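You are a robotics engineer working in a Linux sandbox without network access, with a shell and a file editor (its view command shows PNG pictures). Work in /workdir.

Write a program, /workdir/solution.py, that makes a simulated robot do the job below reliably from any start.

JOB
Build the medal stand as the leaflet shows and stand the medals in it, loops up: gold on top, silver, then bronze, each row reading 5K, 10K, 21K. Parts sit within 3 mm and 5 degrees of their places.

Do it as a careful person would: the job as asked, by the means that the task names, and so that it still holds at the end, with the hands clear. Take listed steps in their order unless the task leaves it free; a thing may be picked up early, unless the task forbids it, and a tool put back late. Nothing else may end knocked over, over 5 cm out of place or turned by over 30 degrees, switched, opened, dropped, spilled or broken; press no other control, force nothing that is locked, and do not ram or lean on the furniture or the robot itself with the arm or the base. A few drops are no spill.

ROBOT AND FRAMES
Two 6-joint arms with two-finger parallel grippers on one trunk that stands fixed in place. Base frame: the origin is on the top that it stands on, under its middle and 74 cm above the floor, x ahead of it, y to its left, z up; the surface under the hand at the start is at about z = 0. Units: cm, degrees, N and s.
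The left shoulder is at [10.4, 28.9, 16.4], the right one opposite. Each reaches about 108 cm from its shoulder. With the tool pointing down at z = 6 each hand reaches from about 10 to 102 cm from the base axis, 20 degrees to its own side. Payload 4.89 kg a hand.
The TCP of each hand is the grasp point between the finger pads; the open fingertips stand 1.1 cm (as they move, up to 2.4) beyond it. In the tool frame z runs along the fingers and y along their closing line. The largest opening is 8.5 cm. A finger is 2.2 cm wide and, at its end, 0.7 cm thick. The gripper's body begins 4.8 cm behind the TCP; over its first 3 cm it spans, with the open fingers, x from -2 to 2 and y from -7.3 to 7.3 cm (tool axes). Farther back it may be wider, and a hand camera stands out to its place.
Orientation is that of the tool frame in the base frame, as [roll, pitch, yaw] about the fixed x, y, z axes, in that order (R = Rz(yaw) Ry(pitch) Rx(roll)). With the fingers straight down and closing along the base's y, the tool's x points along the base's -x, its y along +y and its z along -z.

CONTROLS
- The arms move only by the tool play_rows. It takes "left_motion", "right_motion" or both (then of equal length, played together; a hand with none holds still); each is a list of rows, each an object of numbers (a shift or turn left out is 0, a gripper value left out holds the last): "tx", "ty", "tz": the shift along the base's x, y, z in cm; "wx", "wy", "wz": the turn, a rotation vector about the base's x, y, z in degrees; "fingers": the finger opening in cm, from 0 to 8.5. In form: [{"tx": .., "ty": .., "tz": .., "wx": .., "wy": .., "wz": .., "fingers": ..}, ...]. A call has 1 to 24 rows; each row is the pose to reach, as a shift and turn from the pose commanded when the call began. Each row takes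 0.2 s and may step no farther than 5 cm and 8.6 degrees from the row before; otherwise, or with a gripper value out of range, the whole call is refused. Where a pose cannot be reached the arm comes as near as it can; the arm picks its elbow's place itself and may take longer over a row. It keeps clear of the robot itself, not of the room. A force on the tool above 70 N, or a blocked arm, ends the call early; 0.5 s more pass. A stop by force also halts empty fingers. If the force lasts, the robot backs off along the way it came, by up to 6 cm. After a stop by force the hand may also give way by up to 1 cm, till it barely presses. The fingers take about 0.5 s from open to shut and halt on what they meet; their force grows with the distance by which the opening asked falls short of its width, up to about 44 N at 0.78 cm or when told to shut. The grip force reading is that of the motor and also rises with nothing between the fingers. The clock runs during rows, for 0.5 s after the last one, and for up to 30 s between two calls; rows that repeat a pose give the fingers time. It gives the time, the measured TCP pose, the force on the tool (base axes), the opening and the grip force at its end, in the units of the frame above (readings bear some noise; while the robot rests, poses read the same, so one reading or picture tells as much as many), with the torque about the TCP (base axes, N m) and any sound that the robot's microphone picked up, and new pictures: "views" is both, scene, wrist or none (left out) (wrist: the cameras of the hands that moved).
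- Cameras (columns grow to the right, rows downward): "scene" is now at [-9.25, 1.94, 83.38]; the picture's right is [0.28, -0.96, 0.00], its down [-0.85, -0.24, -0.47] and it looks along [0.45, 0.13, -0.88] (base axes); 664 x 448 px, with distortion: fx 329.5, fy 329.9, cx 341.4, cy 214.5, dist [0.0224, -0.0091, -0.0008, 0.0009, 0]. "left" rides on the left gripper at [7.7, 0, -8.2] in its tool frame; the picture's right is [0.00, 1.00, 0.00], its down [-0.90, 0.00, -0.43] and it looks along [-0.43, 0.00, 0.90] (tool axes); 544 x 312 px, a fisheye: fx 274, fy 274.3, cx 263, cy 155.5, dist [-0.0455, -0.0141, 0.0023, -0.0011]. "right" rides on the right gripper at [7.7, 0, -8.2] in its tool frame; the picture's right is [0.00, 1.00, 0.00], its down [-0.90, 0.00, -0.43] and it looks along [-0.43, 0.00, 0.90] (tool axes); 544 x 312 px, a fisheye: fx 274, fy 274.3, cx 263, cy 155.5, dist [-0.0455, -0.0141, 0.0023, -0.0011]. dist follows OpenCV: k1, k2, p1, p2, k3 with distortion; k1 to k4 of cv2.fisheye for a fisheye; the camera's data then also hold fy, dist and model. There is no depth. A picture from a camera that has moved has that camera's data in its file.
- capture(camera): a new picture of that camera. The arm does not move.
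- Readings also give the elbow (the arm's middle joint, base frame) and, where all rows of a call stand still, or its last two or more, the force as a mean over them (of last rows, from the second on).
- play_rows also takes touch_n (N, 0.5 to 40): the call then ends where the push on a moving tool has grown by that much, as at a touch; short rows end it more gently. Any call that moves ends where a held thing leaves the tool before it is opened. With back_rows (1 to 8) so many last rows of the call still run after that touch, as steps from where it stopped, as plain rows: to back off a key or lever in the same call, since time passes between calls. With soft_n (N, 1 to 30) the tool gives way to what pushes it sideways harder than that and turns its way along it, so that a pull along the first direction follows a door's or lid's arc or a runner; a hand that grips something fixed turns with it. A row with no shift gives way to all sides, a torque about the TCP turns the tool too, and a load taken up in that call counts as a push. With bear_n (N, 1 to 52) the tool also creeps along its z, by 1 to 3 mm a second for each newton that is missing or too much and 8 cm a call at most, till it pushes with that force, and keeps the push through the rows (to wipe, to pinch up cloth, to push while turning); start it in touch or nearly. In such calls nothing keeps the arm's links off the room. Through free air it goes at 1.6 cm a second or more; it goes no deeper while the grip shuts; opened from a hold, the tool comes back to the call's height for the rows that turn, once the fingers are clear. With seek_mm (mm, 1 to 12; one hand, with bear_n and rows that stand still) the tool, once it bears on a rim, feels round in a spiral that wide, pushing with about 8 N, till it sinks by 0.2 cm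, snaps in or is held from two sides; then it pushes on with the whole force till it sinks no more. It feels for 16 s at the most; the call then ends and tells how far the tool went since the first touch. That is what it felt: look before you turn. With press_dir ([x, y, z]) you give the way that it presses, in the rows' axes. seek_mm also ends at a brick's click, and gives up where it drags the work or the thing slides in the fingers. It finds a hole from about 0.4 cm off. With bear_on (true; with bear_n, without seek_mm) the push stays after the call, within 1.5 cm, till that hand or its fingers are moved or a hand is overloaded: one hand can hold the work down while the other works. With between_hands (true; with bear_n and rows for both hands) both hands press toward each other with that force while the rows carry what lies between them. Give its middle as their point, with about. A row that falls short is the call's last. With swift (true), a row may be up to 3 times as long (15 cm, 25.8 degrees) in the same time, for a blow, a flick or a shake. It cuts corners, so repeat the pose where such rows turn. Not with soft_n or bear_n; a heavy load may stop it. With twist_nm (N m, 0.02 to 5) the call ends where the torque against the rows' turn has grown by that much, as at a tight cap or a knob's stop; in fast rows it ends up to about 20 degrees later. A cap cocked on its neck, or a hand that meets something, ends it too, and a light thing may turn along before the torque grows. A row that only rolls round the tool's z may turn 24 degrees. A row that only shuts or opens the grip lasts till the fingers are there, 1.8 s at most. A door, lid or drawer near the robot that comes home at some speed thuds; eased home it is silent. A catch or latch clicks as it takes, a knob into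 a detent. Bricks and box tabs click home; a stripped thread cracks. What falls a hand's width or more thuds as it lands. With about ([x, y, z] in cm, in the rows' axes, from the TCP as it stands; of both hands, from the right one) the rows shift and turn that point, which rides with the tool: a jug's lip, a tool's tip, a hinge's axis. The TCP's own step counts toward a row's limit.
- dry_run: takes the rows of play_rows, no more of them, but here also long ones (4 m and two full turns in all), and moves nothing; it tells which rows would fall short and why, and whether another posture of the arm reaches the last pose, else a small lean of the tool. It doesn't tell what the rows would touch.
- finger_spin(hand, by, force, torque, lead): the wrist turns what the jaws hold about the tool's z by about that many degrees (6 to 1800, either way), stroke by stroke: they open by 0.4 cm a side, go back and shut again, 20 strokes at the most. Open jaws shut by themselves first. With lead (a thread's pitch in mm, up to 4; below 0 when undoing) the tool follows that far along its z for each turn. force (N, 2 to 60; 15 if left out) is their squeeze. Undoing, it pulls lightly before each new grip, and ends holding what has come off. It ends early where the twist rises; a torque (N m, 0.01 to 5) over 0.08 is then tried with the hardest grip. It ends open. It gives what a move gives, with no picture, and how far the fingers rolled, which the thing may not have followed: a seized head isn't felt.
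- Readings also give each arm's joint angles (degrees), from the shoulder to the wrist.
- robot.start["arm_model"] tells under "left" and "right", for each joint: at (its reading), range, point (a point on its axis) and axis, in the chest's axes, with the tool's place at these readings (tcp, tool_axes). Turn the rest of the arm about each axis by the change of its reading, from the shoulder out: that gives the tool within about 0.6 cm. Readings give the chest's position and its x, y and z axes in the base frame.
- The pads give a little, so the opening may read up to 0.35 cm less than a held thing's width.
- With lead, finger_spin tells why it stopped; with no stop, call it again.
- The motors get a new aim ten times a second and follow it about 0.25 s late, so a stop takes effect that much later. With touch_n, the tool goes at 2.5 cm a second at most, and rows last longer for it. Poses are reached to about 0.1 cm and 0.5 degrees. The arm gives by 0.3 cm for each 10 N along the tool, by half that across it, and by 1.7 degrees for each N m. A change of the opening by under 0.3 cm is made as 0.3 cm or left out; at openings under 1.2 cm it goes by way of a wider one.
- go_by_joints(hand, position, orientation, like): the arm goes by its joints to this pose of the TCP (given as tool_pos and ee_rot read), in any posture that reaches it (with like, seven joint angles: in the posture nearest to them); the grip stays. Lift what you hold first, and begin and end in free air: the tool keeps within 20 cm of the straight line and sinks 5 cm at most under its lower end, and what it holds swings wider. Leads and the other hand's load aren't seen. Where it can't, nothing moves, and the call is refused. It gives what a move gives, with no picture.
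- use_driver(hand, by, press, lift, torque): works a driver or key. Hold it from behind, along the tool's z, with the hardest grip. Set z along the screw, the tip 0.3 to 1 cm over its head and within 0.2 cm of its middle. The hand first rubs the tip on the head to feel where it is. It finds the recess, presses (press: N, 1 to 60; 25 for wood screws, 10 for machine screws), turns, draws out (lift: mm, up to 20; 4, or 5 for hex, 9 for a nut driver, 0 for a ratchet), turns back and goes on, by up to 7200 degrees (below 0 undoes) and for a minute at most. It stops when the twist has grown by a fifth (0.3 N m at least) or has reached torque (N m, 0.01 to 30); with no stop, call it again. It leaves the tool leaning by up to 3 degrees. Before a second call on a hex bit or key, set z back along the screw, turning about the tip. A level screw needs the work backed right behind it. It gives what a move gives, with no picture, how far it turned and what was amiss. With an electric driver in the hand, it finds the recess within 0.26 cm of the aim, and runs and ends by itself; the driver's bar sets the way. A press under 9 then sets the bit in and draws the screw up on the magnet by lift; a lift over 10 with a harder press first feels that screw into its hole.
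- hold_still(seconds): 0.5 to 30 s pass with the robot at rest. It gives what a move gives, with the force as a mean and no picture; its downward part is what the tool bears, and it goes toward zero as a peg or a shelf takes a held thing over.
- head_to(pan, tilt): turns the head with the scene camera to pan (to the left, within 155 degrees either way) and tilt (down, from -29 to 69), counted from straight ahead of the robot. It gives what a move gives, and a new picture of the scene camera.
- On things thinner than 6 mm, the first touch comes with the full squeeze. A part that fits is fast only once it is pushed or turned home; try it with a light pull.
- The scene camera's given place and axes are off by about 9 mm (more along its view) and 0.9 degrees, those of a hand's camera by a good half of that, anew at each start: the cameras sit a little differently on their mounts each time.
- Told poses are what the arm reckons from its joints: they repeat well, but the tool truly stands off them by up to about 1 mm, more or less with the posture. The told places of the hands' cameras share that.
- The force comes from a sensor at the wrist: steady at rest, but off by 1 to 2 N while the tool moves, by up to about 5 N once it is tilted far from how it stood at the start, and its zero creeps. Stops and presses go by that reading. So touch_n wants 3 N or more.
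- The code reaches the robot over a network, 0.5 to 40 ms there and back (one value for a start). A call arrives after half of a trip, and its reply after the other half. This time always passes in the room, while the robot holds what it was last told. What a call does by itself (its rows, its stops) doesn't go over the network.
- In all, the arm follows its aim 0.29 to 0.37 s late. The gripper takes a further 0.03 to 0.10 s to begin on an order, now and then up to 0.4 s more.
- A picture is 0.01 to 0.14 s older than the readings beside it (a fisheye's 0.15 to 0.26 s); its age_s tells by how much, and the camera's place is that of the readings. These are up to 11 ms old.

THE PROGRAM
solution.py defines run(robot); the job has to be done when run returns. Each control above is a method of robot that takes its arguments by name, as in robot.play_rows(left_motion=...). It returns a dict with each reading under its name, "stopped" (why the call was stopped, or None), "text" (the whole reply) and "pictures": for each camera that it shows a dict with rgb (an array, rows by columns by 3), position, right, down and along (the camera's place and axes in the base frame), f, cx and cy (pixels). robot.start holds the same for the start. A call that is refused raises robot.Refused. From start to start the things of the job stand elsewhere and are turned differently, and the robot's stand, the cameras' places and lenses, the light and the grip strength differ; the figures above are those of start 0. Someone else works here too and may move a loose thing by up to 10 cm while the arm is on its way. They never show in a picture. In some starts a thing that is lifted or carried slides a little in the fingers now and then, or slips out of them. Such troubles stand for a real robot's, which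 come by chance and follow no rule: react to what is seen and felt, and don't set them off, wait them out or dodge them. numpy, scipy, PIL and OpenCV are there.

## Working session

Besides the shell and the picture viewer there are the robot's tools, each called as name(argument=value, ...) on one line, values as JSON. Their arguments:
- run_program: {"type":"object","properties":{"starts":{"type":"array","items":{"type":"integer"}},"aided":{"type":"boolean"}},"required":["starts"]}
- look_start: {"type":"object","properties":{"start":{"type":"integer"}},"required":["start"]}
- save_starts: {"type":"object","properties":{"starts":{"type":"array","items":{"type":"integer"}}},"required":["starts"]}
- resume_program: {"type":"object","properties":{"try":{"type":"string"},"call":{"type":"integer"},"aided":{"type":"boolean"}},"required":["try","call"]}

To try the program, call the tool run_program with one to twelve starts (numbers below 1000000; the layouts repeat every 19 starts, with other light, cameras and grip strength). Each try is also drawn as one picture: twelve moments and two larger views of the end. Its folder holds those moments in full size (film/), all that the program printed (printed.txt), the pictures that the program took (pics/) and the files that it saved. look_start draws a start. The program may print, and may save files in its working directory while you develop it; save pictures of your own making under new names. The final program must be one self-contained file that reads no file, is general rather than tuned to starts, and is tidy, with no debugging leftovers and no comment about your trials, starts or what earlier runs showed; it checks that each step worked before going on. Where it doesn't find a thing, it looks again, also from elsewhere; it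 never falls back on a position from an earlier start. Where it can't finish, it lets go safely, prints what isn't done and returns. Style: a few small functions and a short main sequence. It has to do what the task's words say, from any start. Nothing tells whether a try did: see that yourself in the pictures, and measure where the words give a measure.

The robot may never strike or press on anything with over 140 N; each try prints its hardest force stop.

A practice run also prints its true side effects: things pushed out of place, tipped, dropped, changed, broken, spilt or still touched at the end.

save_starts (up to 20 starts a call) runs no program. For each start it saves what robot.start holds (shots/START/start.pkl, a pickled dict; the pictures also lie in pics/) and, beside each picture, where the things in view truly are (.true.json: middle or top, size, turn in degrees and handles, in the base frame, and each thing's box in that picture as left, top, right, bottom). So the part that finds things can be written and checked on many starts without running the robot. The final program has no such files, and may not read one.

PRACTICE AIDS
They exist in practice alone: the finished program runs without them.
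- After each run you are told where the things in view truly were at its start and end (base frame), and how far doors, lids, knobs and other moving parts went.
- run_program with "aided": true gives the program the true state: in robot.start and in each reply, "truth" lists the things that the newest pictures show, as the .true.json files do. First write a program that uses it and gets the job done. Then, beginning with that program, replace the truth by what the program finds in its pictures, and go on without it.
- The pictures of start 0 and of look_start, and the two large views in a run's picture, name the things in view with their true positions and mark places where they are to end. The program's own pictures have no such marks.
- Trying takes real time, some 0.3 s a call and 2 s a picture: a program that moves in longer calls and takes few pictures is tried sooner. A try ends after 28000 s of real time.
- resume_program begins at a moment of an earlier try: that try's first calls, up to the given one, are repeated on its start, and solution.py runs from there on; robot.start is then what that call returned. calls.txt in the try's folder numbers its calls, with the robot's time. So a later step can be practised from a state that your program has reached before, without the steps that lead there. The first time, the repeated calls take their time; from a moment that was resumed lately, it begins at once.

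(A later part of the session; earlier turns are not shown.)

```bash
cd /workdir && ls -la . src dev && wc -l src/*.py && cat src/1_shapes.py src/2_arm.py
```

```text
.:
total 92
drwxr-xr-x  9 agent agent  4096 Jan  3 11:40 .
drwxr-xr-x 22 root  root   4096 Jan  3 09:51 ..
drwxr-xr-x  2 agent agent  4096 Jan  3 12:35 dev
drwxr-xr-x  4 agent agent  4096 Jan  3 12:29 old
drwxr-xr-x  2 agent agent  4096 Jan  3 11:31 pics
drwxr-xr-x 37 agent agent  4096 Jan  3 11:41 runs
drwxr-xr-x 21 agent agent  4096 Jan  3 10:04 shots
-rw-r--r--  1 agent agent 57025 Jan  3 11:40 solution.py
drwxr-xr-x  2 agent agent  4096 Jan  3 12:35 src
drwxr-xr-x  3 agent agent  4096 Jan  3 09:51 start0

dev:
total 884
drwxr-xr-x 2 agent agent   4096 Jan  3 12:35 .
drwxr-xr-x 9 agent agent   4096 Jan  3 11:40 ..
-rw-r--r-- 1 agent agent   1278 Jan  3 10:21 an_dry.py
-rw-r--r-- 1 agent agent   2965 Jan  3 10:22 an_dry2.py
-rw-r--r-- 1 agent agent   2879 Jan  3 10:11 b1.pkl
-rw-r--r-- 1 agent agent   1363 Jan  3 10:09 cam.py
-rw-r--r-- 1 agent agent   1276 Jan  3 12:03 drops.py
-rw-r--r-- 1 agent agent 668210 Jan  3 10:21 dry2.pkl
-rw-r--r-- 1 agent agent   1789 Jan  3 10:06 e1.py
-rw-r--r-- 1 agent agent   2211 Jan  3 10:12 e2.py
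-rw-r--r-- 1 agent agent   1409 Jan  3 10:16 e3.py
-rw-r--r-- 1 agent agent    991 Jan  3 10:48 e4.py
-rw-r--r-- 1 agent agent   3019 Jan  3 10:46 e5.py
-rw-r--r-- 1 agent agent   1086 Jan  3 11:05 e6.py
-rw-r--r-- 1 agent agent   3221 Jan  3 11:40 e7.py
-rw-r--r-- 1 agent agent    717 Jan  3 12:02 ev.py
-rw-r--r-- 1 agent agent    196 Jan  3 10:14 fix2.pkl
-rw-r--r-- 1 agent agent   2025 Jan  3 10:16 kin.py
-rw-r--r-- 1 agent agent   2491 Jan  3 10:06 lib0.py
-rw-r--r-- 1 agent agent   6538 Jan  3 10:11 meas.py
-rw-r--r-- 1 agent agent    788 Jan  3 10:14 meas2.py
-rw-r--r-- 1 agent agent   1478 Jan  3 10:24 meas3.py
-rw-r--r-- 1 agent agent   2562 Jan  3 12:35 off.py
-rw-r--r-- 1 agent agent   1015 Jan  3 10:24 ortho_scene.py
-rw-r--r-- 1 agent agent   5993 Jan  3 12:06 p1.py
-rw-r--r-- 1 agent agent   1420 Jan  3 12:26 p2.py
-rw-r--r-- 1 agent agent   1666 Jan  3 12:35 plan.py
-rw-r--r-- 1 agent agent    408 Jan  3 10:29 show.py
-rw-r--r-- 1 agent agent   1031 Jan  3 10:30 t1.py
-rw-r--r-- 1 agent agent    646 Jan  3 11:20 t10.py
-rw-r--r-- 1 agent agent    732 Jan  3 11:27 t11.py
-rw-r--r-- 1 agent agent   1350 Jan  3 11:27 t12.py
-rw-r--r-- 1 agent agent   1189 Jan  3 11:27 t13.py
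-rw-r--r-- 1 agent agent   1424 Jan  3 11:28 t14.py
-rw-r--r-- 1 agent agent    701 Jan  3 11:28 t15.py
-rw-r--r-- 1 agent agent    857 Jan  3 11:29 t16.py
-rw-r--r-- 1 agent agent   1072 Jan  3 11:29 t17.py
-rw-r--r-- 1 agent agent   1286 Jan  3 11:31 t18.py
-rw-r--r-- 1 agent agent   2131 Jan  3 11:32 t19.py
-rw-r--r-- 1 agent agent   1151 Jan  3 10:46 t2.py
-rw-r--r-- 1 agent agent   1316 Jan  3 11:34 t20.py
-rw-r--r-- 1 agent agent    902 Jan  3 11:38 t21.py
-rw-r--r-- 1 agent agent   1146 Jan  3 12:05 t22.py
-rw-r--r-- 1 agent agent   1032 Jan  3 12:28 t23.py
-rw-r--r-- 1 agent agent    849 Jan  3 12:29 t24.py
-rw-r--r-- 1 agent agent   1471 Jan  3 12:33 t25.py
-rw-r--r-- 1 agent agent   1302 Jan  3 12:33 t26.py
-rw-r--r-- 1 agent agent   3352 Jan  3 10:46 t3.py
-rw-r--r-- 1 agent agent   1455 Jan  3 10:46 t4.py
-rw-r--r-- 1 agent agent    987 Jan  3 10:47 t5.py
-rw-r--r-- 1 agent agent   1364 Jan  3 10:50 t6.py
-rw-r--r-- 1 agent agent   1282 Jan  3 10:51 t7.py
-rw-r--r-- 1 agent agent   1877 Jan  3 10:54 t8.py
-rw-r--r-- 1 agent agent    711 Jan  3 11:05 t9.py
-rw-r--r-- 1 agent agent    635 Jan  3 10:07 view.py
-rw-r--r-- 1 agent agent   1906 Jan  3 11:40 wrap.py

src:
total 92
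drwxr-xr-x 2 agent agent  4096 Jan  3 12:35 .
drwxr-xr-x 9 agent agent  4096 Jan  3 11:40 ..
-rw-r--r-- 1 agent agent 10657 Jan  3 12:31 1_shapes.py
-rw-r--r-- 1 agent agent  6983 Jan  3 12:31 2_arm.py
-rw-r--r-- 1 agent agent  9109 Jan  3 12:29 3_sight.py
-rw-r--r-- 1 agent agent  7561 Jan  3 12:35 4_cell.py
-rw-r--r-- 1 agent agent 11740 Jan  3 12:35 5_find.py
-rw-r--r-- 1 agent agent  7284 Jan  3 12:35 6_fallen.py
-rw-r--r-- 1 agent agent 15031 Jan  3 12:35 7_handle.py
-rw-r--r-- 1 agent agent  6903 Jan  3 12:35 8_job.py
  221 src/1_shapes.py
  131 src/2_arm.py
  173 src/3_sight.py
  144 src/4_cell.py
  230 src/5_find.py
  119 src/6_fallen.py
  303 src/7_handle.py
  145 src/8_job.py
 1466 total
"""Builds the medal stand as its leaflet shows and stands the medals in it.

Things are found by colour in the hand cameras' pictures and measured by fitting their edges.
Units are cm and degrees; poses are 4 x 4 matrices in the base frame.
"""
import functools
import itertools

import cv2
import numpy as np
from numpy.linalg import inv, norm
from scipy.ndimage import map_coordinates
from scipy.optimize import linear_sum_assignment
from scipy.spatial.transform import Rotation

X, Y, Z = np.eye(3)


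class Trouble(Exception):
    """A step did not work."""


class Astray(Trouble):
    """Something is not where it was thought to be."""


class Slipped(Trouble):
    """A part has left the fingers."""


# ---------------------------------------------------------------- poses

def pose(shift=(0, 0, 0), turn=(0, 0, 0)):
    """The pose with this shift and this rotation vector."""
    T = np.eye(4)
    T[:3, :3], T[:3, 3] = cv2.Rodrigues(np.radians(np.asarray(turn, float)))[0], shift
    return T


def flat(x, y, z=0.0, yaw=0.0):
    return pose((x, y, z), yaw * Z)


def raised(T, height):
    return pose(height * Z) @ T


def apply(T, points):
    return np.asarray(points) @ T[:3, :3].T + T[:3, 3]


def turn_of(T):
    return Rotation.from_matrix(T[:3, :3]).as_rotvec(degrees=True)


def yaw_of(T):
    return np.degrees(np.arctan2(T[1, 0], T[0, 0]))


def line(A, B, step=3.5, angle=7.5):
    """Evenly spaced poses from A (left out) to B."""
    shift, turn = B[:3, 3] - A[:3, 3], turn_of(inv(A) @ B)
    count = max(1, int(np.ceil(max(norm(shift) / step, norm(turn) / angle))))
    return [pose(shift * t) @ A @ pose(turn=turn * t) for t in np.arange(1, count + 1) / count]


DOWN = pose(turn=180 * Y)


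# ---------------------------------------------------------------- the kit

def edge_points(a, b, face, other_face, spacing, is_slot=False):
    """Points along an edge: place, direction, both faces' normals (as long as the face is wide), slot flag."""
    count = max(1, int(norm(b - a) / spacing))
    return [[*(a + (b - a) * (i + 0.5) / count), *((b - a) / norm(b - a)), *face, *other_face, is_slot] for i in range(count)]


class Shape:
    """An outline in x and z (anticlockwise) drawn out along y, with slots (x, y, length, width, z) in its top.

    Boxes (x0, x1, z1) from the foot up stand for its bulk. Patches (colour, x, y, length, width, z, weight) tell how it
    looks from above. Holds (x, z, angle) are fingertip places on its faces, pinches (x, z, angle, width) on its rim.
    """

    def __init__(self, outline, thickness, boxes=None, slots=(), patches=(), colour=None, holds=(), pinches=()):
        corners = np.array([(x, 0, z) for x, z in outline], float)
        self.corners, self.thickness, self.patches, self.colour = corners, thickness, patches, colour
        self.holds, self.pinches = holds, pinches
        self.length, self.height = np.ptp(corners[:, 0]), corners[:, 2].max()
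        boxes = boxes or [(corners[:, 0].min(), corners[:, 0].max(), self.height)]
        self.boxes = [(flat((x0 + x1) / 2, 0, z1 / 2), np.array([x1 - x0, thickness, z1]) / 2) for x0, x1, z1 in boxes]
        edges, half, spacing = [], Y * thickness / 2, min(0.5, thickness / 2)
        for before, a, b in zip(np.roll(corners, 1, 0), corners, np.roll(corners, -1, 0)):
            wall, last_wall = np.cross(Y, b - a), np.cross(Y, a - before)
            for s in (-1, 1):
                edges += edge_points(a + s * half, b + s * half, 2 * s * Y, wall / norm(wall) * thickness, spacing)
            if np.cross(wall, last_wall)[1] > 0.45 * norm(wall) * norm(last_wall):
                edges += edge_points(a - half, a + half, wall, last_wall, spacing)
        for (x, y, length, width, z), s in itertools.product(slots, (-1, 1)):
            middle, along, across = np.array([x, y, z]), X * length / 2, Y * width / 2
            edges += edge_points(middle + s * across - along, middle + s * across + along, Z, -0.01 * s * Y, 0.5, True)
            edges += edge_points(middle + s * along - across, middle + s * along + across, Z, -0.01 * s * X, 0.25, True)
        self.edges = np.array(edges)


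def oblong(length, height):
    return [(-length / 2, 0), (length / 2, 0), (length / 2, height), (-length / 2, height)]


def skyline(steps):
    """The outline and the boxes of a row of blocks (x0, x1, height), given from right to left."""
    top = [corner for x0, x1, z in steps for corner in ((x1, z), (x0, z))]
    return dict(outline=[(steps[-1][0], 0), (steps[0][1], 0)] + top, boxes=steps)


def framed(colour, length, width, z, x=0, y=0):
    """Patches for an oblong of a colour that has other colours round it."""
    return [(colour, x, y, length, width, z, 1), (colour, x, y, length + 3, width + 3, z, -0.9)]


def arc(x, z, radius, angles):
    return [(x + radius * np.cos(a), z + radius * np.sin(a)) for a in np.radians(angles)]


def medal(right_half, top, pinches):
    """A medal from the right half of its outline, bottom to top, with its loop."""
    right_half = list(right_half) + [(1, top), (1, top + 0.7)]
    right_half = [p for p, q in zip(right_half, [(0, -1)] + right_half) if norm(np.subtract(p, q)) > 0.05]
    holds = [(0, top - 1.9, 0)] + [(*arc(0, top / 2, 1.3, [90 - angle])[0], angle) for angle in (0, -70, 70, -125, 125, 180)]
    return Shape(right_half + [(-x, z) for x, z in right_half[::-1]], 0.4, holds=holds,
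                 pinches=[(0, top / 2, angle, width) for angle, width in pinches] + [(0, top / 2 + 0.35, 90, top + 0.7)])


BASE = Shape(oblong(29, 2), 20, slots=[(-11, 1.5, 1.35, 15.15, 2), (11, 1.5, 1.35, 15.15, 2), (0, -8.5, 11.15, 0.55, 2)],
             patches=framed('walnut', 29, 20, 2))
SIDE = Shape(thickness=1.2, colour='teak', holds=[(2.5, 5.2, 0), (4, 6.5, 0), (5, 2.5, 90), (0, 2.5, 180)],
             pinches=[(0, 3.2, 90, 6.4), (-5, 1.7, 90, 3.4)], **skyline([
    block for x, z in ((5, 10.1), (0, 7.1), (-5, 4.1))
    for block in ((x + 1.375, x + 2.5, z), (x - 1.375, x + 1.375, z - 0.7), (x - 2.5, x - 1.375, z))]))
RAIL = Shape([(-13, 0), (-11.675, 0), (-11.675, 0.7), (-10.325, 0.7), (-10.325, 0), (10.325, 0), (10.325, 0.7),
              (11.675, 0.7), (11.675, 0), (13, 0), (13, 2.8), (-13, 2.8)], 2.6,
             slots=[(x, 0, 4.85, 0.55, 2.8) for x in (-6.4, 0, 6.4)], patches=framed('oak', 26, 2.6, 2.8), colour='oak',
             holds=[(x, z, angle) for z, angle in ((1, 0), (1.8, 180)) for x in (0, -3.2, 3.2)],
             pinches=[(x, 1.4, 90, 2.8) for x in (-3.2, 3.2, -7, 7)])
PLATE = Shape(oblong(11, 3.4), 0.4, colour='green', holds=[(x, 1.7, angle) for angle in (0, 180) for x in (0, -2.5, 2.5)],
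              pinches=[(x, 1.7, 90, 3.4) for x in (-2.5, 2.5, -4, 4, 0)])
MEDALS = {'5K': medal(arc(0, 2.5, 2.5, np.linspace(-84, 66.4, 13)), 4.98, [(angle, 5) for angle in range(-30, 31, 15)]),
          '10K': medal([(1.4, 0), (2.8, 2.425), (1.4, 4.85)], 4.85, [(-30, 4.85), (30, 4.85), (0, 5.6)]),
          '21K': medal(arc(1.5, 0.8, 0.8, [-90, -68, -45, -22, 0]) + arc(1.5, 3.8, 0.8, [0, 22, 45, 68, 90]), 4.6, [(0, 4.6)])}
SIDE_RACK = Shape(oblong(17, 2), 9.8, slots=[(0, y, 15.2, 1.4, 2) for y in (-2.5, 2.5)],
                  patches=framed('grey', 17, 9.8, 2) + [patch for x, y in itertools.product((0, 2.5, 5), (-2.5, 2.5))
                                                        for patch in framed('teak', 15 - 2 * x, 1.2, 4.2 + 1.2 * x, x, y)])
ROWS, COLUMNS = (-2.5, 2.5, 7.5), (-6.4, 0, 6.4)
MEDAL_RACK = Shape(thickness=20, **skyline([
    (8.7, 10, 0.6), (6.3, 8.7, 2.13), (3.7, 6.3, 0.6), (1.3, 3.7, 2.13), (-1.3, 1.3, 0.6), (-3.7, -1.3, 2.13),
    (-6.3, -3.7, 0.6), (-8.7, -6.3, 1.8), (-10, -8.7, 0.6)]),
    slots=[(-7.5, 0, 0.6, 11.2, 1.8)] + [(x, y, 0.6, 4.85, 2.13) for x in ROWS for y in COLUMNS],
    patches=framed('grey', 20, 20, 2))
LEAFLET = Shape(thickness=42, **skyline([(x, x + 2 if x < 12 else 20, min(26.5, (x + 2) * 1.88)) for x in range(12, -1, -2)]),
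                patches=[('print', 0.47 * up, y, 2.4, width, 0.88 * up, weight) for y, up, width, weight in (
                    (13.5, 22, 8, 1), (5.5, 22, 2, -0.5), (21, 22, 2, -0.5), (-13.7, 22, 8, 0.3), (0, 4.6, 8, 1),
                    (-13.7, 4.6, 11, 1), (-6.5, 4.6, 1.5, -1), (7, 4.6, 3, -1), (-21.5, 4.6, 2, -1))])


class Thing:
    """A shape somewhere: on the table, on a holder (a thing or an arm) with which it moves, or fallen anyhow."""

    def __init__(self, name, shape, place, holder=None):
        self.name, self.shape, self.place, self.holder, self.fallen = name, shape, place, holder, False
        self.home = holder and Seat(holder, place, holder.shape.height - place[2, 3])

    @property
    def T(self):
        return self.holder.T @ self.place if self.holder else self.place

    def put(self, T, holder):
        self.place, self.holder = inv(holder.T) @ T if holder else T, holder

    def lose(self):
        self.place, self.holder, self.fallen = self.T, None, True

    @property
    def root(self):
        return self.holder.root if isinstance(self.holder, Thing) else self

    @property
    def middle(self):
        return apply(self.T, self.shape.height / 2 * Z)

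    def rests_on(self, other):
        return self is other or self.holder is other or isinstance(self.holder, Thing) and self.holder.rests_on(other)

    def boxes(self, margin=0.0):
        T = self.T
        return [(T @ middle, half + margin) for middle, half in self.shape.boxes]


class Seat:
    """A place for a part on a holder (or on the table), how deep it goes in there, and the ways round that will do."""

    def __init__(self, holder, place, depth=0.0, yaws=(0, 180)):
        self.holder, self.place, self.depth, self.yaws = holder, place, depth, yaws

    def at(self, yaw):
        return (self.holder.T if self.holder else np.eye(4)) @ self.place @ flat(0, 0, 0, yaw)


UNSEEN = flat(0, 0, -100)


class Kit:
    """The things of the job, with the parts in their racks; where they are on the table has yet to be seen."""

    def __init__(self):
        self.base = Thing('base', BASE, UNSEEN)
        self.rails = [Thing('rail', RAIL, UNSEEN) for _ in range(3)]
        self.side_rack, self.medal_rack = Thing('side rack', SIDE_RACK, UNSEEN), Thing('medal rack', MEDAL_RACK, UNSEEN)
        self.sides = [Thing('side', SIDE, flat(0, y, 1), self.side_rack) for y in (2.5, -2.5)]
        self.plate = Thing('title plate', PLATE, flat(-7.5, 0, 0.6, -90), self.medal_rack)
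        self.medals = [Thing('medal', MEDALS['5K'], flat(x, y, 0.6, -90), self.medal_rack) for x in ROWS for y in COLUMNS]
        self.all = [self.base, self.side_rack, self.medal_rack, self.plate, *self.rails, *self.sides, *self.medals]


# ---------------------------------------------------------------- the arms

UPPER_ARM, FOREARM, SIDEWAYS, WRIST, TOOL = 42.5, 39.2, 13.4, 10.0, 24.2
JOINT_LOW, JOINT_HIGH = np.array([-165, -85, 14, -80, -70, -171]), np.array([165, 100, 157, 80, 70, 171])
CAMERA = pose((7.7, 0, -8.2), -25.5 * Y) @ flat(0, 0, 0, 90)
PARKED = np.array([0, -26, 73, 0, 0, 0])
HAND_BALLS = np.array([(0, s * y, z, r) for s in (-1, 1) for y, z, r in ((3.3, -2.7, 0.8), (4.6, -4.6, 0.8), (5.7, -6.4, 0.9),
                                                                        (1.6, -5, 2))]
                      + [(0, 0, -8.7, 3.8), (0, 0, -13, 3.8), (0, 0, -18, 4), (0, 0, -28, 4.2), (5, 0, -10, 1.5), (8.2, 0, -9, 2.5)])
MAST_BALLS = np.array([(0, 0, 2, 5)] + [(x, 0, 10, 3) for x in (-6, -2, 1, 4)]
                      + [(-1 - z / 9, 0, 11 + z, 2.6) for z in range(3, 66, 4)] + [(-9, 0, 83, 9)])
NOTHING = np.zeros((0, 4))


def balls_along(a, b, radius, count):
    return np.c_[np.linspace(a, b, count), np.full(count, radius)]


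def moved_balls(T, balls):
    return np.c_[apply(T, balls[:, :3]), balls[:, 3]]


def ball_gap(these, those):
    return (norm(these[:, None, :3] - those[None, :, :3], axis=2) - these[:, 3:] - those[:, 3]).min()


def box_gap(balls, boxes):
    """The least distance between any of the balls and any of the boxes."""
    if not boxes:
        return np.inf
    T, half = map(np.array, zip(*boxes))
    local = (balls[None, :, :3] - T[:, None, :3, 3]) @ T[:, :3, :3]
    return (norm(np.maximum(np.abs(local) - half[:, None], 0), axis=2) - balls[:, 3]).min()


def fingertips(opening):
    """How far the fingertips stand beyond the TCP."""
    return 1.1 + np.sqrt(5.75 ** 2 - (opening / 2 - 0.57) ** 2) - 4.4


def finger_balls(opening):
    """Balls, in the tool's frame, that fill the fingers at this opening."""
    spots = [(x, 0.35, 0.35) for x in (-0.75, 0, 0.75)] + [(x, back, 0.6) for x in (-0.5, 0.5) for back in (1.3, 2.2, 3.1)]
    return np.array([(x, s * (opening / 2 + r), fingertips(opening) - back, r) for x, back, r in spots + [(0, 4.8, 1.5)] for s in (-1, 1)])


class Arm:
    """One arm: its readings, its kinematics and its moves."""

    def __init__(self, robot, name):
        self.robot, self.name, self.inward = robot, name, 1 if name == 'right' else -1
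        self.foot = np.add(robot.start['arm_model'][name]['point'][0], robot.start['chest position'])
        self.mount, self.gripped, self.parked = np.eye(4), 0, NOTHING
        self.read(robot.start)

    def read(self, reply):
        self.T = pose(reply[self.name + '_tool_pos'])
        self.T[:3, :3] = Rotation.from_euler('xyz', reply[self.name + '_ee_rot'], degrees=True).as_matrix()
        self.width = reply[self.name + '_width']

    def joints(self, T):
        """Heading, lean, elbow and the three wrist angles for a tool pose; not a number where there are none."""
        reach = T[:3, 3] - TOOL * T[:3, 2] - self.foot
        with np.errstate(invalid='ignore'):
            heading = np.arctan2(reach[1], reach[0]) - self.inward * np.arcsin(SIDEWAYS / norm(reach[:2]))
            out, left = np.array([np.cos(heading), np.sin(heading), 0]), np.array([-np.sin(heading), np.cos(heading), 0])
            link = np.cross(T[:3, 2], left)
            link /= norm(link)
            r, h = (reach - WRIST * link) @ out, reach[2] - WRIST * link[2]
            elbow = np.arccos((r * r + h * h - UPPER_ARM ** 2 - FOREARM ** 2) / (2 * UPPER_ARM * FOREARM))
        lean = np.arctan2(r, h) - np.arctan2(FOREARM * np.sin(elbow), UPPER_ARM + FOREARM * np.cos(elbow))
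        return np.degrees([heading, lean, elbow, np.arctan2(link[2], link @ out), np.arcsin(T[:3, 2] @ left),
                           np.arctan2(-T[:3, 1] @ link, -T[:3, 0] @ link)])

    def body(self, q):
        """The tool pose at these joint angles, and balls that fill the trunk end, the forearm and the hand."""
        swing = flat(*self.foot, q[0])
        inward = self.inward * swing[:3, 1]
        shoulder = self.foot + 13.8 * inward
        elbow = shoulder + UPPER_ARM * (swing @ pose(turn=q[1] * Y))[:3, 2]
        wrist = elbow - 13.1 * inward + FOREARM * (swing @ pose(turn=(q[1] + q[2]) * Y))[:3, 2]
        link = swing @ pose(turn=-q[3] * Y)
        T = link @ pose(turn=q[4] * X) @ pose(turn=q[5] * Z) @ DOWN
        knuckle = wrist + 12.7 * inward + WRIST * link[:3, 0]
        T[:3, 3] = knuckle + TOOL * T[:3, 2]
        near = np.r_[balls_along(self.foot - 13 * Z, self.foot, 6.5, 4), balls_along(self.foot, self.foot + 15.8 * inward, 6, 5),
                     balls_along(shoulder, elbow, 5.2, 11), balls_along(elbow, elbow - 13.1 * inward, 6, 3)]
        fore = np.r_[balls_along(elbow - 13.1 * inward, wrist, 4.2, 9), balls_along(wrist, wrist + 12.7 * inward, 4.2, 3)]
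        return T, near, fore, np.r_[balls_along(knuckle - 15 * link[:3, 0], knuckle, 4.2, 4), moved_balls(T, HAND_BALLS)]

    def balls(self):
        return np.vstack(self.body(self.joints(self.T))[1:])

    def finger_boxes(self):
        """Boxes round the pads and their links, as they stand now."""
        tip, y = fingertips(self.width), self.width / 2
        parts = ((1.1, y + 0.6, 0.6, tip - 1.9, 1.9), (1.5, y + 1.7, 1.7, tip - 5, 1.4), (2, 0, 7.3, tip - 9, 3))
        return [(self.T @ flat(0, s * middle, z), np.array([half_x, half_y, half_z]) + 0.08)
                for half_x, middle, half_y, z, half_z in parts for s in (-1, 1)]

    def rows(self, poses):
        """The poses as shifts and turns from where the tool is."""
        rows, last = [], np.zeros(3)
        for T in poses:
            turn = turn_of(T @ inv(self.T))
            last = min(turn, turn * (1 - 360 / max(norm(turn), 1e-9)), key=lambda w: norm(w - last))
            rows.append(dict(zip(('tx', 'ty', 'tz', 'wx', 'wy', 'wz'), map(float, [*(T[:3, 3] - self.T[:3, 3]), *last]))))
        return rows

    def can_play(self, poses):
        return 'short' not in self.robot.dry_run(**{self.name + '_motion': self.rows(poses)})['text']

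    def play(self, poses, fingers=None, **options):
        """Moves through closely spaced poses; tells why it stopped early, if it did."""
        while poses:
            poses = line(self.T, poses[0], 4.8, 8.3) + poses[1:]
            rows, poses = self.rows(poses[:20]), poses[20:]
            if fingers is not None:
                rows = [dict(row, fingers=fingers) for row in rows]
            reply = self.robot.play_rows(**{self.name + '_motion': rows}, **options)
            self.read(reply)
            if self.width < self.gripped - 0.3 or self.gripped and 'left the tool' in (reply['stopped'] or ''):
                raise Slipped('it slipped out of the fingers')
            if reply['stopped']:
                return reply['stopped']

    def move(self, T, fingers=None, step=3.5, rest=2, **options):
        """Moves straight to a pose and rests there for some rows."""
        return self.play(line(self.T, T, step) + [T] * rest, fingers, **options)
```

```bash
cd /workdir && cat src/3_sight.py src/4_cell.py
```

```text
# ---------------------------------------------------------------- seeing

GRID = 0.6
TABLE = np.stack(np.meshgrid(np.arange(-8, 80, GRID), np.arange(-75, 90, GRID), indexing='ij'), -1)


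def flat_grid(z):
    return np.c_[TABLE.reshape(-1, 2), np.full(TABLE[..., 0].size, z)]


def behind_boxes(points, eye, boxes):
    """Which points are hidden from the eye by any of the boxes."""
    hidden = np.zeros(len(points), bool)
    for T, half in boxes:
        start, ray = (points - T[:3, 3]) @ T[:3, :3], (eye - points) @ T[:3, :3] + 1e-9
        a, b = (-half - start) / ray, (half - start) / ray
        enter, leave = np.minimum(a, b).max(1), np.maximum(a, b).min(1)
        hidden |= (leave > np.maximum(enter, 0)) & (enter < 1)
    return hidden


def behind_balls(points, eye, balls):
    ray, offset = points - eye, balls[:, :3] - eye
    far = norm(ray, axis=1, keepdims=True)
    along = np.clip(ray / far @ offset.T, 0, far)
    return ((offset ** 2).sum(1) - along ** 2 < balls[:, 3] ** 2).any(1)


class Shot:
    """A picture of a hand camera, and what of the robot may stand in its way."""

    def __init__(self, picture, arm, other_arm):
        self.lens, self.arm, self.tool, self.width = picture, arm, arm.T, arm.width
        self.image = cv2.GaussianBlur(picture['rgb'].astype(np.float32), (0, 0), 0.6)
        told = pose(picture['position'])
        told[:3, :3] = Rotation.from_matrix(np.array([picture[k] for k in ('right', 'down', 'along')]).T).as_matrix()
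        self.on_tool = inv(arm.T) @ told
        self.fingers = arm.finger_boxes() + other_arm.finger_boxes()
        self.robot = np.r_[arm.body(arm.joints(arm.T))[1], other_arm.balls(), MAST_BALLS]

    @property
    def T(self):
        return self.tool @ self.arm.mount @ self.on_tool

    def bent(self, angle):
        return angle * np.polyval([*self.lens['dist'][3::-1], 1], angle ** 2)

    def project(self, points):
        local = apply(inv(self.T), points)
        radius = norm(local[:, :2], axis=1) + 1e-9
        bent = self.bent(np.minimum(np.arctan2(radius, local[:, 2]), 1.3)) / radius
        return local[:, :2] * bent[:, None] * (self.lens['f'], self.lens['fy']) + (self.lens['cx'], self.lens['cy'])

    def sees(self, points, boxes=()):
        """Which points lie in the picture with neither the robot nor a box in front."""
        pixel, eye = self.project(points), self.T[:3, 3]
        seen = ((pixel > 6) & (pixel < np.array(self.image.shape[1::-1]) - 7)).all(1)
        seen &= norm(pixel - (self.lens['cx'], self.lens['cy']), axis=1) < 0.9 * self.lens['f']
        seen[seen] = ~behind_balls(points[seen], eye, self.robot)
        seen[seen] = ~behind_boxes(points[seen], eye, self.fingers + list(boxes))
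        return seen

    def colours(self, points):
        pixel = self.project(points).T[::-1]
        return np.transpose([map_coordinates(self.image[..., i], pixel, order=1, mode='nearest') for i in range(3)]) + 1

    def white(self):
        table = flat_grid(0)[::17]
        table = self.colours(table[self.sees(table) & (norm(table[:, :2] - (35, 0), axis=1) < 65)])
        return np.median(table[table.sum(1) >= np.median(table.sum(1))], 0) if len(table) else 150

    def tints(self, points):
        """Brightness, red over green and green over blue at these points, as logarithms and against the table's."""
        r, g, b = np.log(self.colours(points) / self.white).T
        return np.c_[(r + g + b) / 3, r - g, g - b]

    def ink(self):
        """A picture of the thin dark lines alone."""
        brush = cv2.getStructuringElement(cv2.MORPH_ELLIPSE, (9, 9))
        return np.minimum(cv2.morphologyEx(np.log(self.image.sum(2) + 30), cv2.MORPH_BLACKHAT, brush), 0.6)

    def toward(self, pixel):
        """The camera's pose, turned to look along the ray of a pixel."""
        offset, angles = np.subtract(pixel, (self.lens['cx'], self.lens['cy'])) / self.lens['f'], np.linspace(0, 1.3, 50)
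        angle = np.interp(norm(offset), self.bent(angles), angles)
        return self.T @ pose(turn=np.cross(Z, [*offset, 0]) * np.degrees(angle) / (norm(offset) + 1e-9))

    def edges_of(self, thing, things):
        """Which edge points of a thing should show clearly."""
        edges = placed_edges(thing, slice(None))
        ray = self.T[:3, 3] - edges[:, :3]
        far = norm(ray, axis=1)
        steep = norm(np.cross(ray, edges[:, 3:6]), axis=1) / far
        narrow, wide = np.sort([(ray * edges[:, i:i + 3]).sum(1) for i in (6, 9)], 0) * self.lens['f'] / (far ** 2 * steep + 1e-6)
        clear = (wide > 2.5) & ((narrow < 0.6) | (narrow > 2.5)) & (steep > 0.4) & (edges[:, 2] > 0.15)
        boxes = [box for other in things if other is not thing for box in other.boxes(0.15)]
        if len(thing.shape.boxes) > 1:
            boxes += thing.boxes(-0.02)
        clear[clear] = self.sees(edges[clear, :3], boxes)
        return clear

    def find_edges(self, edges, reach):
        """For each edge point: how many pixels off the picture's edge lies, its contrast, and pixels per cm of shift."""
        points = edges[:, :3]
        pixel = self.project(points)
        slopes = np.stack([self.project(points + 0.01 * axis) - pixel for axis in (X, Y, Z)], 2) / 0.01
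        along = np.einsum('nij,nj->ni', slopes, edges[:, 3:6])
        along /= norm(along, axis=1, keepdims=True)
        across = along[:, ::-1] * (1, -1)
        slope = np.einsum('ni,nij->nj', across, slopes)
        offsets = np.arange(-reach - 1, reach + 1.1, 0.25)
        grid = pixel[:, None] + offsets[:, None] * across[:, None]
        profile = sum(cv2.remap(self.image, np.float32(grid + s * along[:, None]), None, cv2.INTER_CUBIC,
                                borderMode=cv2.BORDER_REPLICATE) for s in (-1, 0, 1)) / 3
        change = (profile[:, 4:] - profile[:, :-4]) / (profile.mean((1, 2), keepdims=True) + 20)
        contrast, offsets = norm(change, axis=2), offsets[3:-3]
        left, middle, right = contrast[:, :-2], contrast[:, 1:-1], contrast[:, 2:]
        brighter_inside = change.sum(2)[:, 1:-1] * ((slope * edges[:, 9:12]).sum(1) * edges[:, 12])[:, None] > 0
        score = np.where((middle >= left) & (middle > right) & ~brighter_inside, middle * np.exp(-(offsets / reach) ** 2), 0)
        best = np.arange(len(points)), score.argmax(1)
        fine = 0.125 * (left - right)[best] / np.minimum((left - 2 * middle + right)[best], -1e-6)
        return offsets[best[1]] + np.clip(fine, -0.2, 0.2), middle[best] * (score[best] > 0), slope


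def twist_slopes(T, points, slope):
    """How far the points move across their edges, in pixels, per cm and per degree that the frame T moves."""
    return np.c_[slope @ T[:3, :3], np.radians(np.cross(points - T[:3, 3], slope) @ T[:3, :3])]


ON_TABLE = (3, 3, 0.04, 0.08, 0.08, 8)
FIXED, MOUNT = (1e-4,) * 6, (0.6, 0.003, 0.6, 0.6, 0.6, 0.6)
FAINT = 0.04


def placed_edges(thing, chosen):
    T, own = thing.T, thing.shape.edges[chosen]
    return np.c_[apply(T, own[:, :3]), (own[:, 3:12].reshape(-1, 3) @ T[:3, :3].T).reshape(-1, 9), own[:, 12]]


def fit(thing, shots, things, leeway=ON_TABLE, reach=6, mount_leeway=FIXED):
    """Moves a thing, with what rests on it, till its edges lie on those in the shots.

    The leeways say how far it, and the camera on its mount, may be off in their own axes. Returns the share of
    edge points that match, along the thing or across it, whichever is less.
    """
    group = [t for t in things if t.rests_on(thing)]
    stiffness, total = 1 / np.r_[leeway, mount_leeway] ** 2, np.zeros(12)
    for turn, window in enumerate([reach, reach] + [r for r in (10, 7, 5, 3) if r < reach] + [2, 2]):
        if turn % 2 == 0 and window > 2 or turn == 0:
            chosen = [[shot.edges_of(t, things) for t in group] for shot in shots]
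        found = []
        for shot, picks in zip(shots, chosen):
            edges = np.vstack([placed_edges(t, pick) for t, pick in zip(group, picks)])
            if len(edges):
                offset, contrast, slope = shot.find_edges(edges, window)
                found.append(np.c_[twist_slopes(thing.T, edges[:, :3], slope), -twist_slopes(shot.tool, edges[:, :3], slope),
                                   offset, contrast, np.abs(edges[:, 3:6] @ thing.T[:3, 0])])
        if not found:
            return 0.0
        found = np.vstack(found)
        slopes, (offset, contrast, lengthwise), step = found[:, :12], found[:, 12:].T, np.zeros(12)
        for _ in range(6):
            weight = (contrast > FAINT) * np.minimum(contrast / 0.2, 1) / (1 + ((offset - slopes @ step) / (window / 4)) ** 2)
            step = np.linalg.solve(slopes.T * weight @ slopes + np.diag(stiffness), slopes.T * weight @ offset - stiffness * total)
        total += step
        thing.place = thing.place @ pose(step[:3], step[3:6])
        shots[0].arm.mount = pose(step[6:9], step[9:]) @ shots[0].arm.mount
    match = (contrast > FAINT) & (np.abs(offset - slopes @ step) < 1)
    return min(match[part].sum() / (part.sum() + 2) for part in (lengthwise > 0.7, lengthwise <= 0.7))


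# ---------------------------------------------------------------- getting about

SLIDE = 1.5


def outline_balls(shape, T):
    """Balls along the rim of a shape at a pose."""
    radius = max(shape.thickness * 0.7, 0.8)
    return moved_balls(T, np.vstack([balls_along(a, b, radius, 1 + int(norm(b - a) / 1.5))
                                     for a, b in zip(shape.corners, np.roll(shape.corners, 1, 0))]))


def thinned(poses, count):
    return [poses[i] for i in np.unique(np.linspace(0, len(poses) - 1, count).round().astype(int))]


def best_first(options):
    return [option[1:] for option in sorted(options, key=lambda option: -option[0])]


def around(point, distance, height, bearings):
    return [point + (distance * np.cos(a), distance * np.sin(a), height) for a in np.radians(bearings)]


class Cell:
    """Both arms, and what is known of the things on the table."""

    def __init__(self, robot):
        self.robot, self.things = robot, []
        self.arms, self.active = (Arm(robot, 'left'), Arm(robot, 'right')), None

    def other(self, arm):
        return self.arms[arm is self.arms[0]]

    def held(self, arm):
        return next((t for t in self.things if t.holder is arm), None)

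    def shoot(self, arm):
        return Shot(self.robot.capture(camera=arm.name)['pictures'][arm.name], arm, self.other(arm))

    def boxes(self, *but):
        """The boxes of all things but these and what rests on them."""
        return [box for t in self.things if not any(t.rests_on(other) for other in but if other) for box in t.boxes()]

    def load(self, part, grip):
        """Balls, in the tool's frame, for a part in a grip and for what rests on it, and for where it may slide to."""
        balls = np.vstack([outline_balls(t.shape, inv(part.T @ grip) @ t.T) for t in self.things if t.rests_on(part)])
        return np.r_[balls, balls + (0, 0, SLIDE, 0)]

    def clearance(self, arm, joints, load=NOTHING, partner=None, part=None):
        """The least room that the arm and its load have at any of these joint angles; the partner is parked unless given."""
        joints = np.reshape(joints, (-1, 6))
        if not ((joints >= JOINT_LOW) & (joints <= JOINT_HIGH)).all():
            return -np.inf
        partner = np.r_[self.other(arm).parked if partner is None else partner, MAST_BALLS]
        room, balls = np.inf, []
        for q in joints:
            T, near, fore, hand = arm.body(q)
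            hand = np.r_[hand, moved_balls(T, load)]
            room = min(room, ball_gap(hand, near) - 1)
            balls += [near[4:], fore, hand]
        balls = np.vstack(balls)
        side_wall = max([73] + [t.T[1, 3] + 20 for t in self.things if not isinstance(t.root.holder, Arm) and not t.fallen])
        return min(room, ball_gap(balls, partner) - 1, box_gap(balls, self.boxes(part, arm)) + 1, (balls[:, 2] - balls[:, 3]).min(),
                   side_wall + 2 - (balls[:, 1] + balls[:, 3]).max(), 85 - (balls[:, 0] + balls[:, 3]).max())

    def route(self, arm, start, goal, load=NOTHING, partner=None, part=None):
        """Poses from start to goal: straight up, over by the joints and down till just above the parts; and the rest."""
        load, best = np.r_[load, finger_balls(arm.width)], (0.3, None, None)
        parts = [t for t in self.things if t.shape.holds and not isinstance(t.root.holder, Arm) and t.root is not part and t is not part]
        tallest = max([0] + [apply(t.T, t.shape.corners)[:, 2].max() for t in parts])
        least = [max(0, tallest + 1.5 - (moved_balls(T, load)[:, 2] - load[:, 3]).min()) for T in (start, goal)]
        for height in (0, 22, 28, 36, 46, 57):
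            top, over = (raised(T, max(up, height - T[2, 3])) for T, up in zip((start, goal), least))
            a, b = arm.joints(top), arm.joints(over)
            if np.isnan(a + b).any():
                continue
            sweep = np.abs(b - a)
            joints = np.linspace(a, b, 2 + int(max(sweep[0] + sweep[3:].sum(), 2 * sweep[:3].max()) / 7))
            upright = [arm.joints(T) for T in line(start, top, 5) + line(goal, over, 5)]
            room = min(self.clearance(arm, joints, load, partner, part), self.clearance(arm, upright, NOTHING, partner, part) + 1)
            if room - height / 60 > best[0]:
                best = room - height / 60, top, joints
            if room > 2.5:
                break
        if best[1] is None:
            return None
        poses = [start]
        for T in [best[1]] + [arm.body(q)[0] for q in best[2][1:]] + [raised(goal, least[1])]:
            poses += line(poses[-1], T, 4.5, 8)
        return poses[1:], line(poses[-1], goal, 1.5) if least[1] else []

    def go(self, arm, goal, fingers=None):
        """Takes the tool to a pose by a clear way, if there is one; down among the parts it goes by feel."""
        part = self.held(arm)
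        route = self.route(arm, arm.T, goal, self.load(part, inv(part.place)) if part else NOTHING, self.other(arm).balls())
        if not route or not arm.can_play(thinned(route[0] + route[1], 24)):
            return False
        free, low = route
        stopped = arm.play(free + [goal] * 2 * (not low), fingers)
        if stopped:
            raise Trouble(f'the {arm.name} arm was stopped on its way: {stopped}')
        if low and arm.play(low + [goal] * 2, touch_n=8):
            arm.move(free[-1], step=1.5)
            raise Astray('something is in the way')
        return True

    def park(self, arm):
        """Folds the arm upright, turned inward as far as it can go."""
        for heading in (90, 60, 30, 0, -30, -60):
            goal = arm.body(PARKED + (arm.inward * heading, 0, 0, 0, 0, 0))[0]
            if norm(goal - arm.T) < 1 or self.go(arm, goal):
                arm.parked = arm.balls()
                return

    def use(self, arm):
        """Gets the other arm out of this one's way."""
        if arm is not self.active:
            self.park(self.other(arm))
            self.active = arm

    def view(self, target, eyes):
        """A picture of a point from one of these places, or None. While a hand holds a part, it takes it, and stays upright."""
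        busy, options = [arm for arm in self.arms if self.held(arm)], []
        leans = [0 * X] if busy else [0 * X, 20 * X, -20 * X, 20 * Y, -20 * Y]
        for arm, eye, yaw, lean in itertools.product(busy or self.arms, eyes, range(0, 360, 15), leans):
            T = flat(*eye, yaw) @ pose(turn=lean) @ DOWN @ pose(-CAMERA[:3, 3])
            x, y, z = apply(inv(T @ CAMERA), target)
            across, down, joints = np.degrees(np.arctan2(x, z)), np.degrees(np.arctan2(y, z)), arm.joints(T)
            if abs(across) < 33 and -22 < down < 3 and self.clearance(arm, joints, finger_balls(arm.width)) > 2:
                travel = np.abs(joints - arm.joints(arm.T)).max() if arm is self.active else 400
                options.append((abs(down + 10) + 0.3 * abs(across) + 0.2 * norm(lean) + 0.2 * travel, arm, T))
        for _, arm, T in sorted(options, key=lambda option: option[0])[:8]:
            self.use(arm)
            if self.go(arm, T, None if busy else 1.2):
                return self.shoot(arm)

    def views(self, target, distance, height, bearings):
        """Pictures of a point from about these bearings, as far as they can be had."""
        shots = (self.view(target, around(target, distance, height, bearing + np.array([0, -18, 18]))
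                           + around(target, distance, height + 6, [bearing])) for bearing in bearings)
        return [shot for shot in shots if shot]
```

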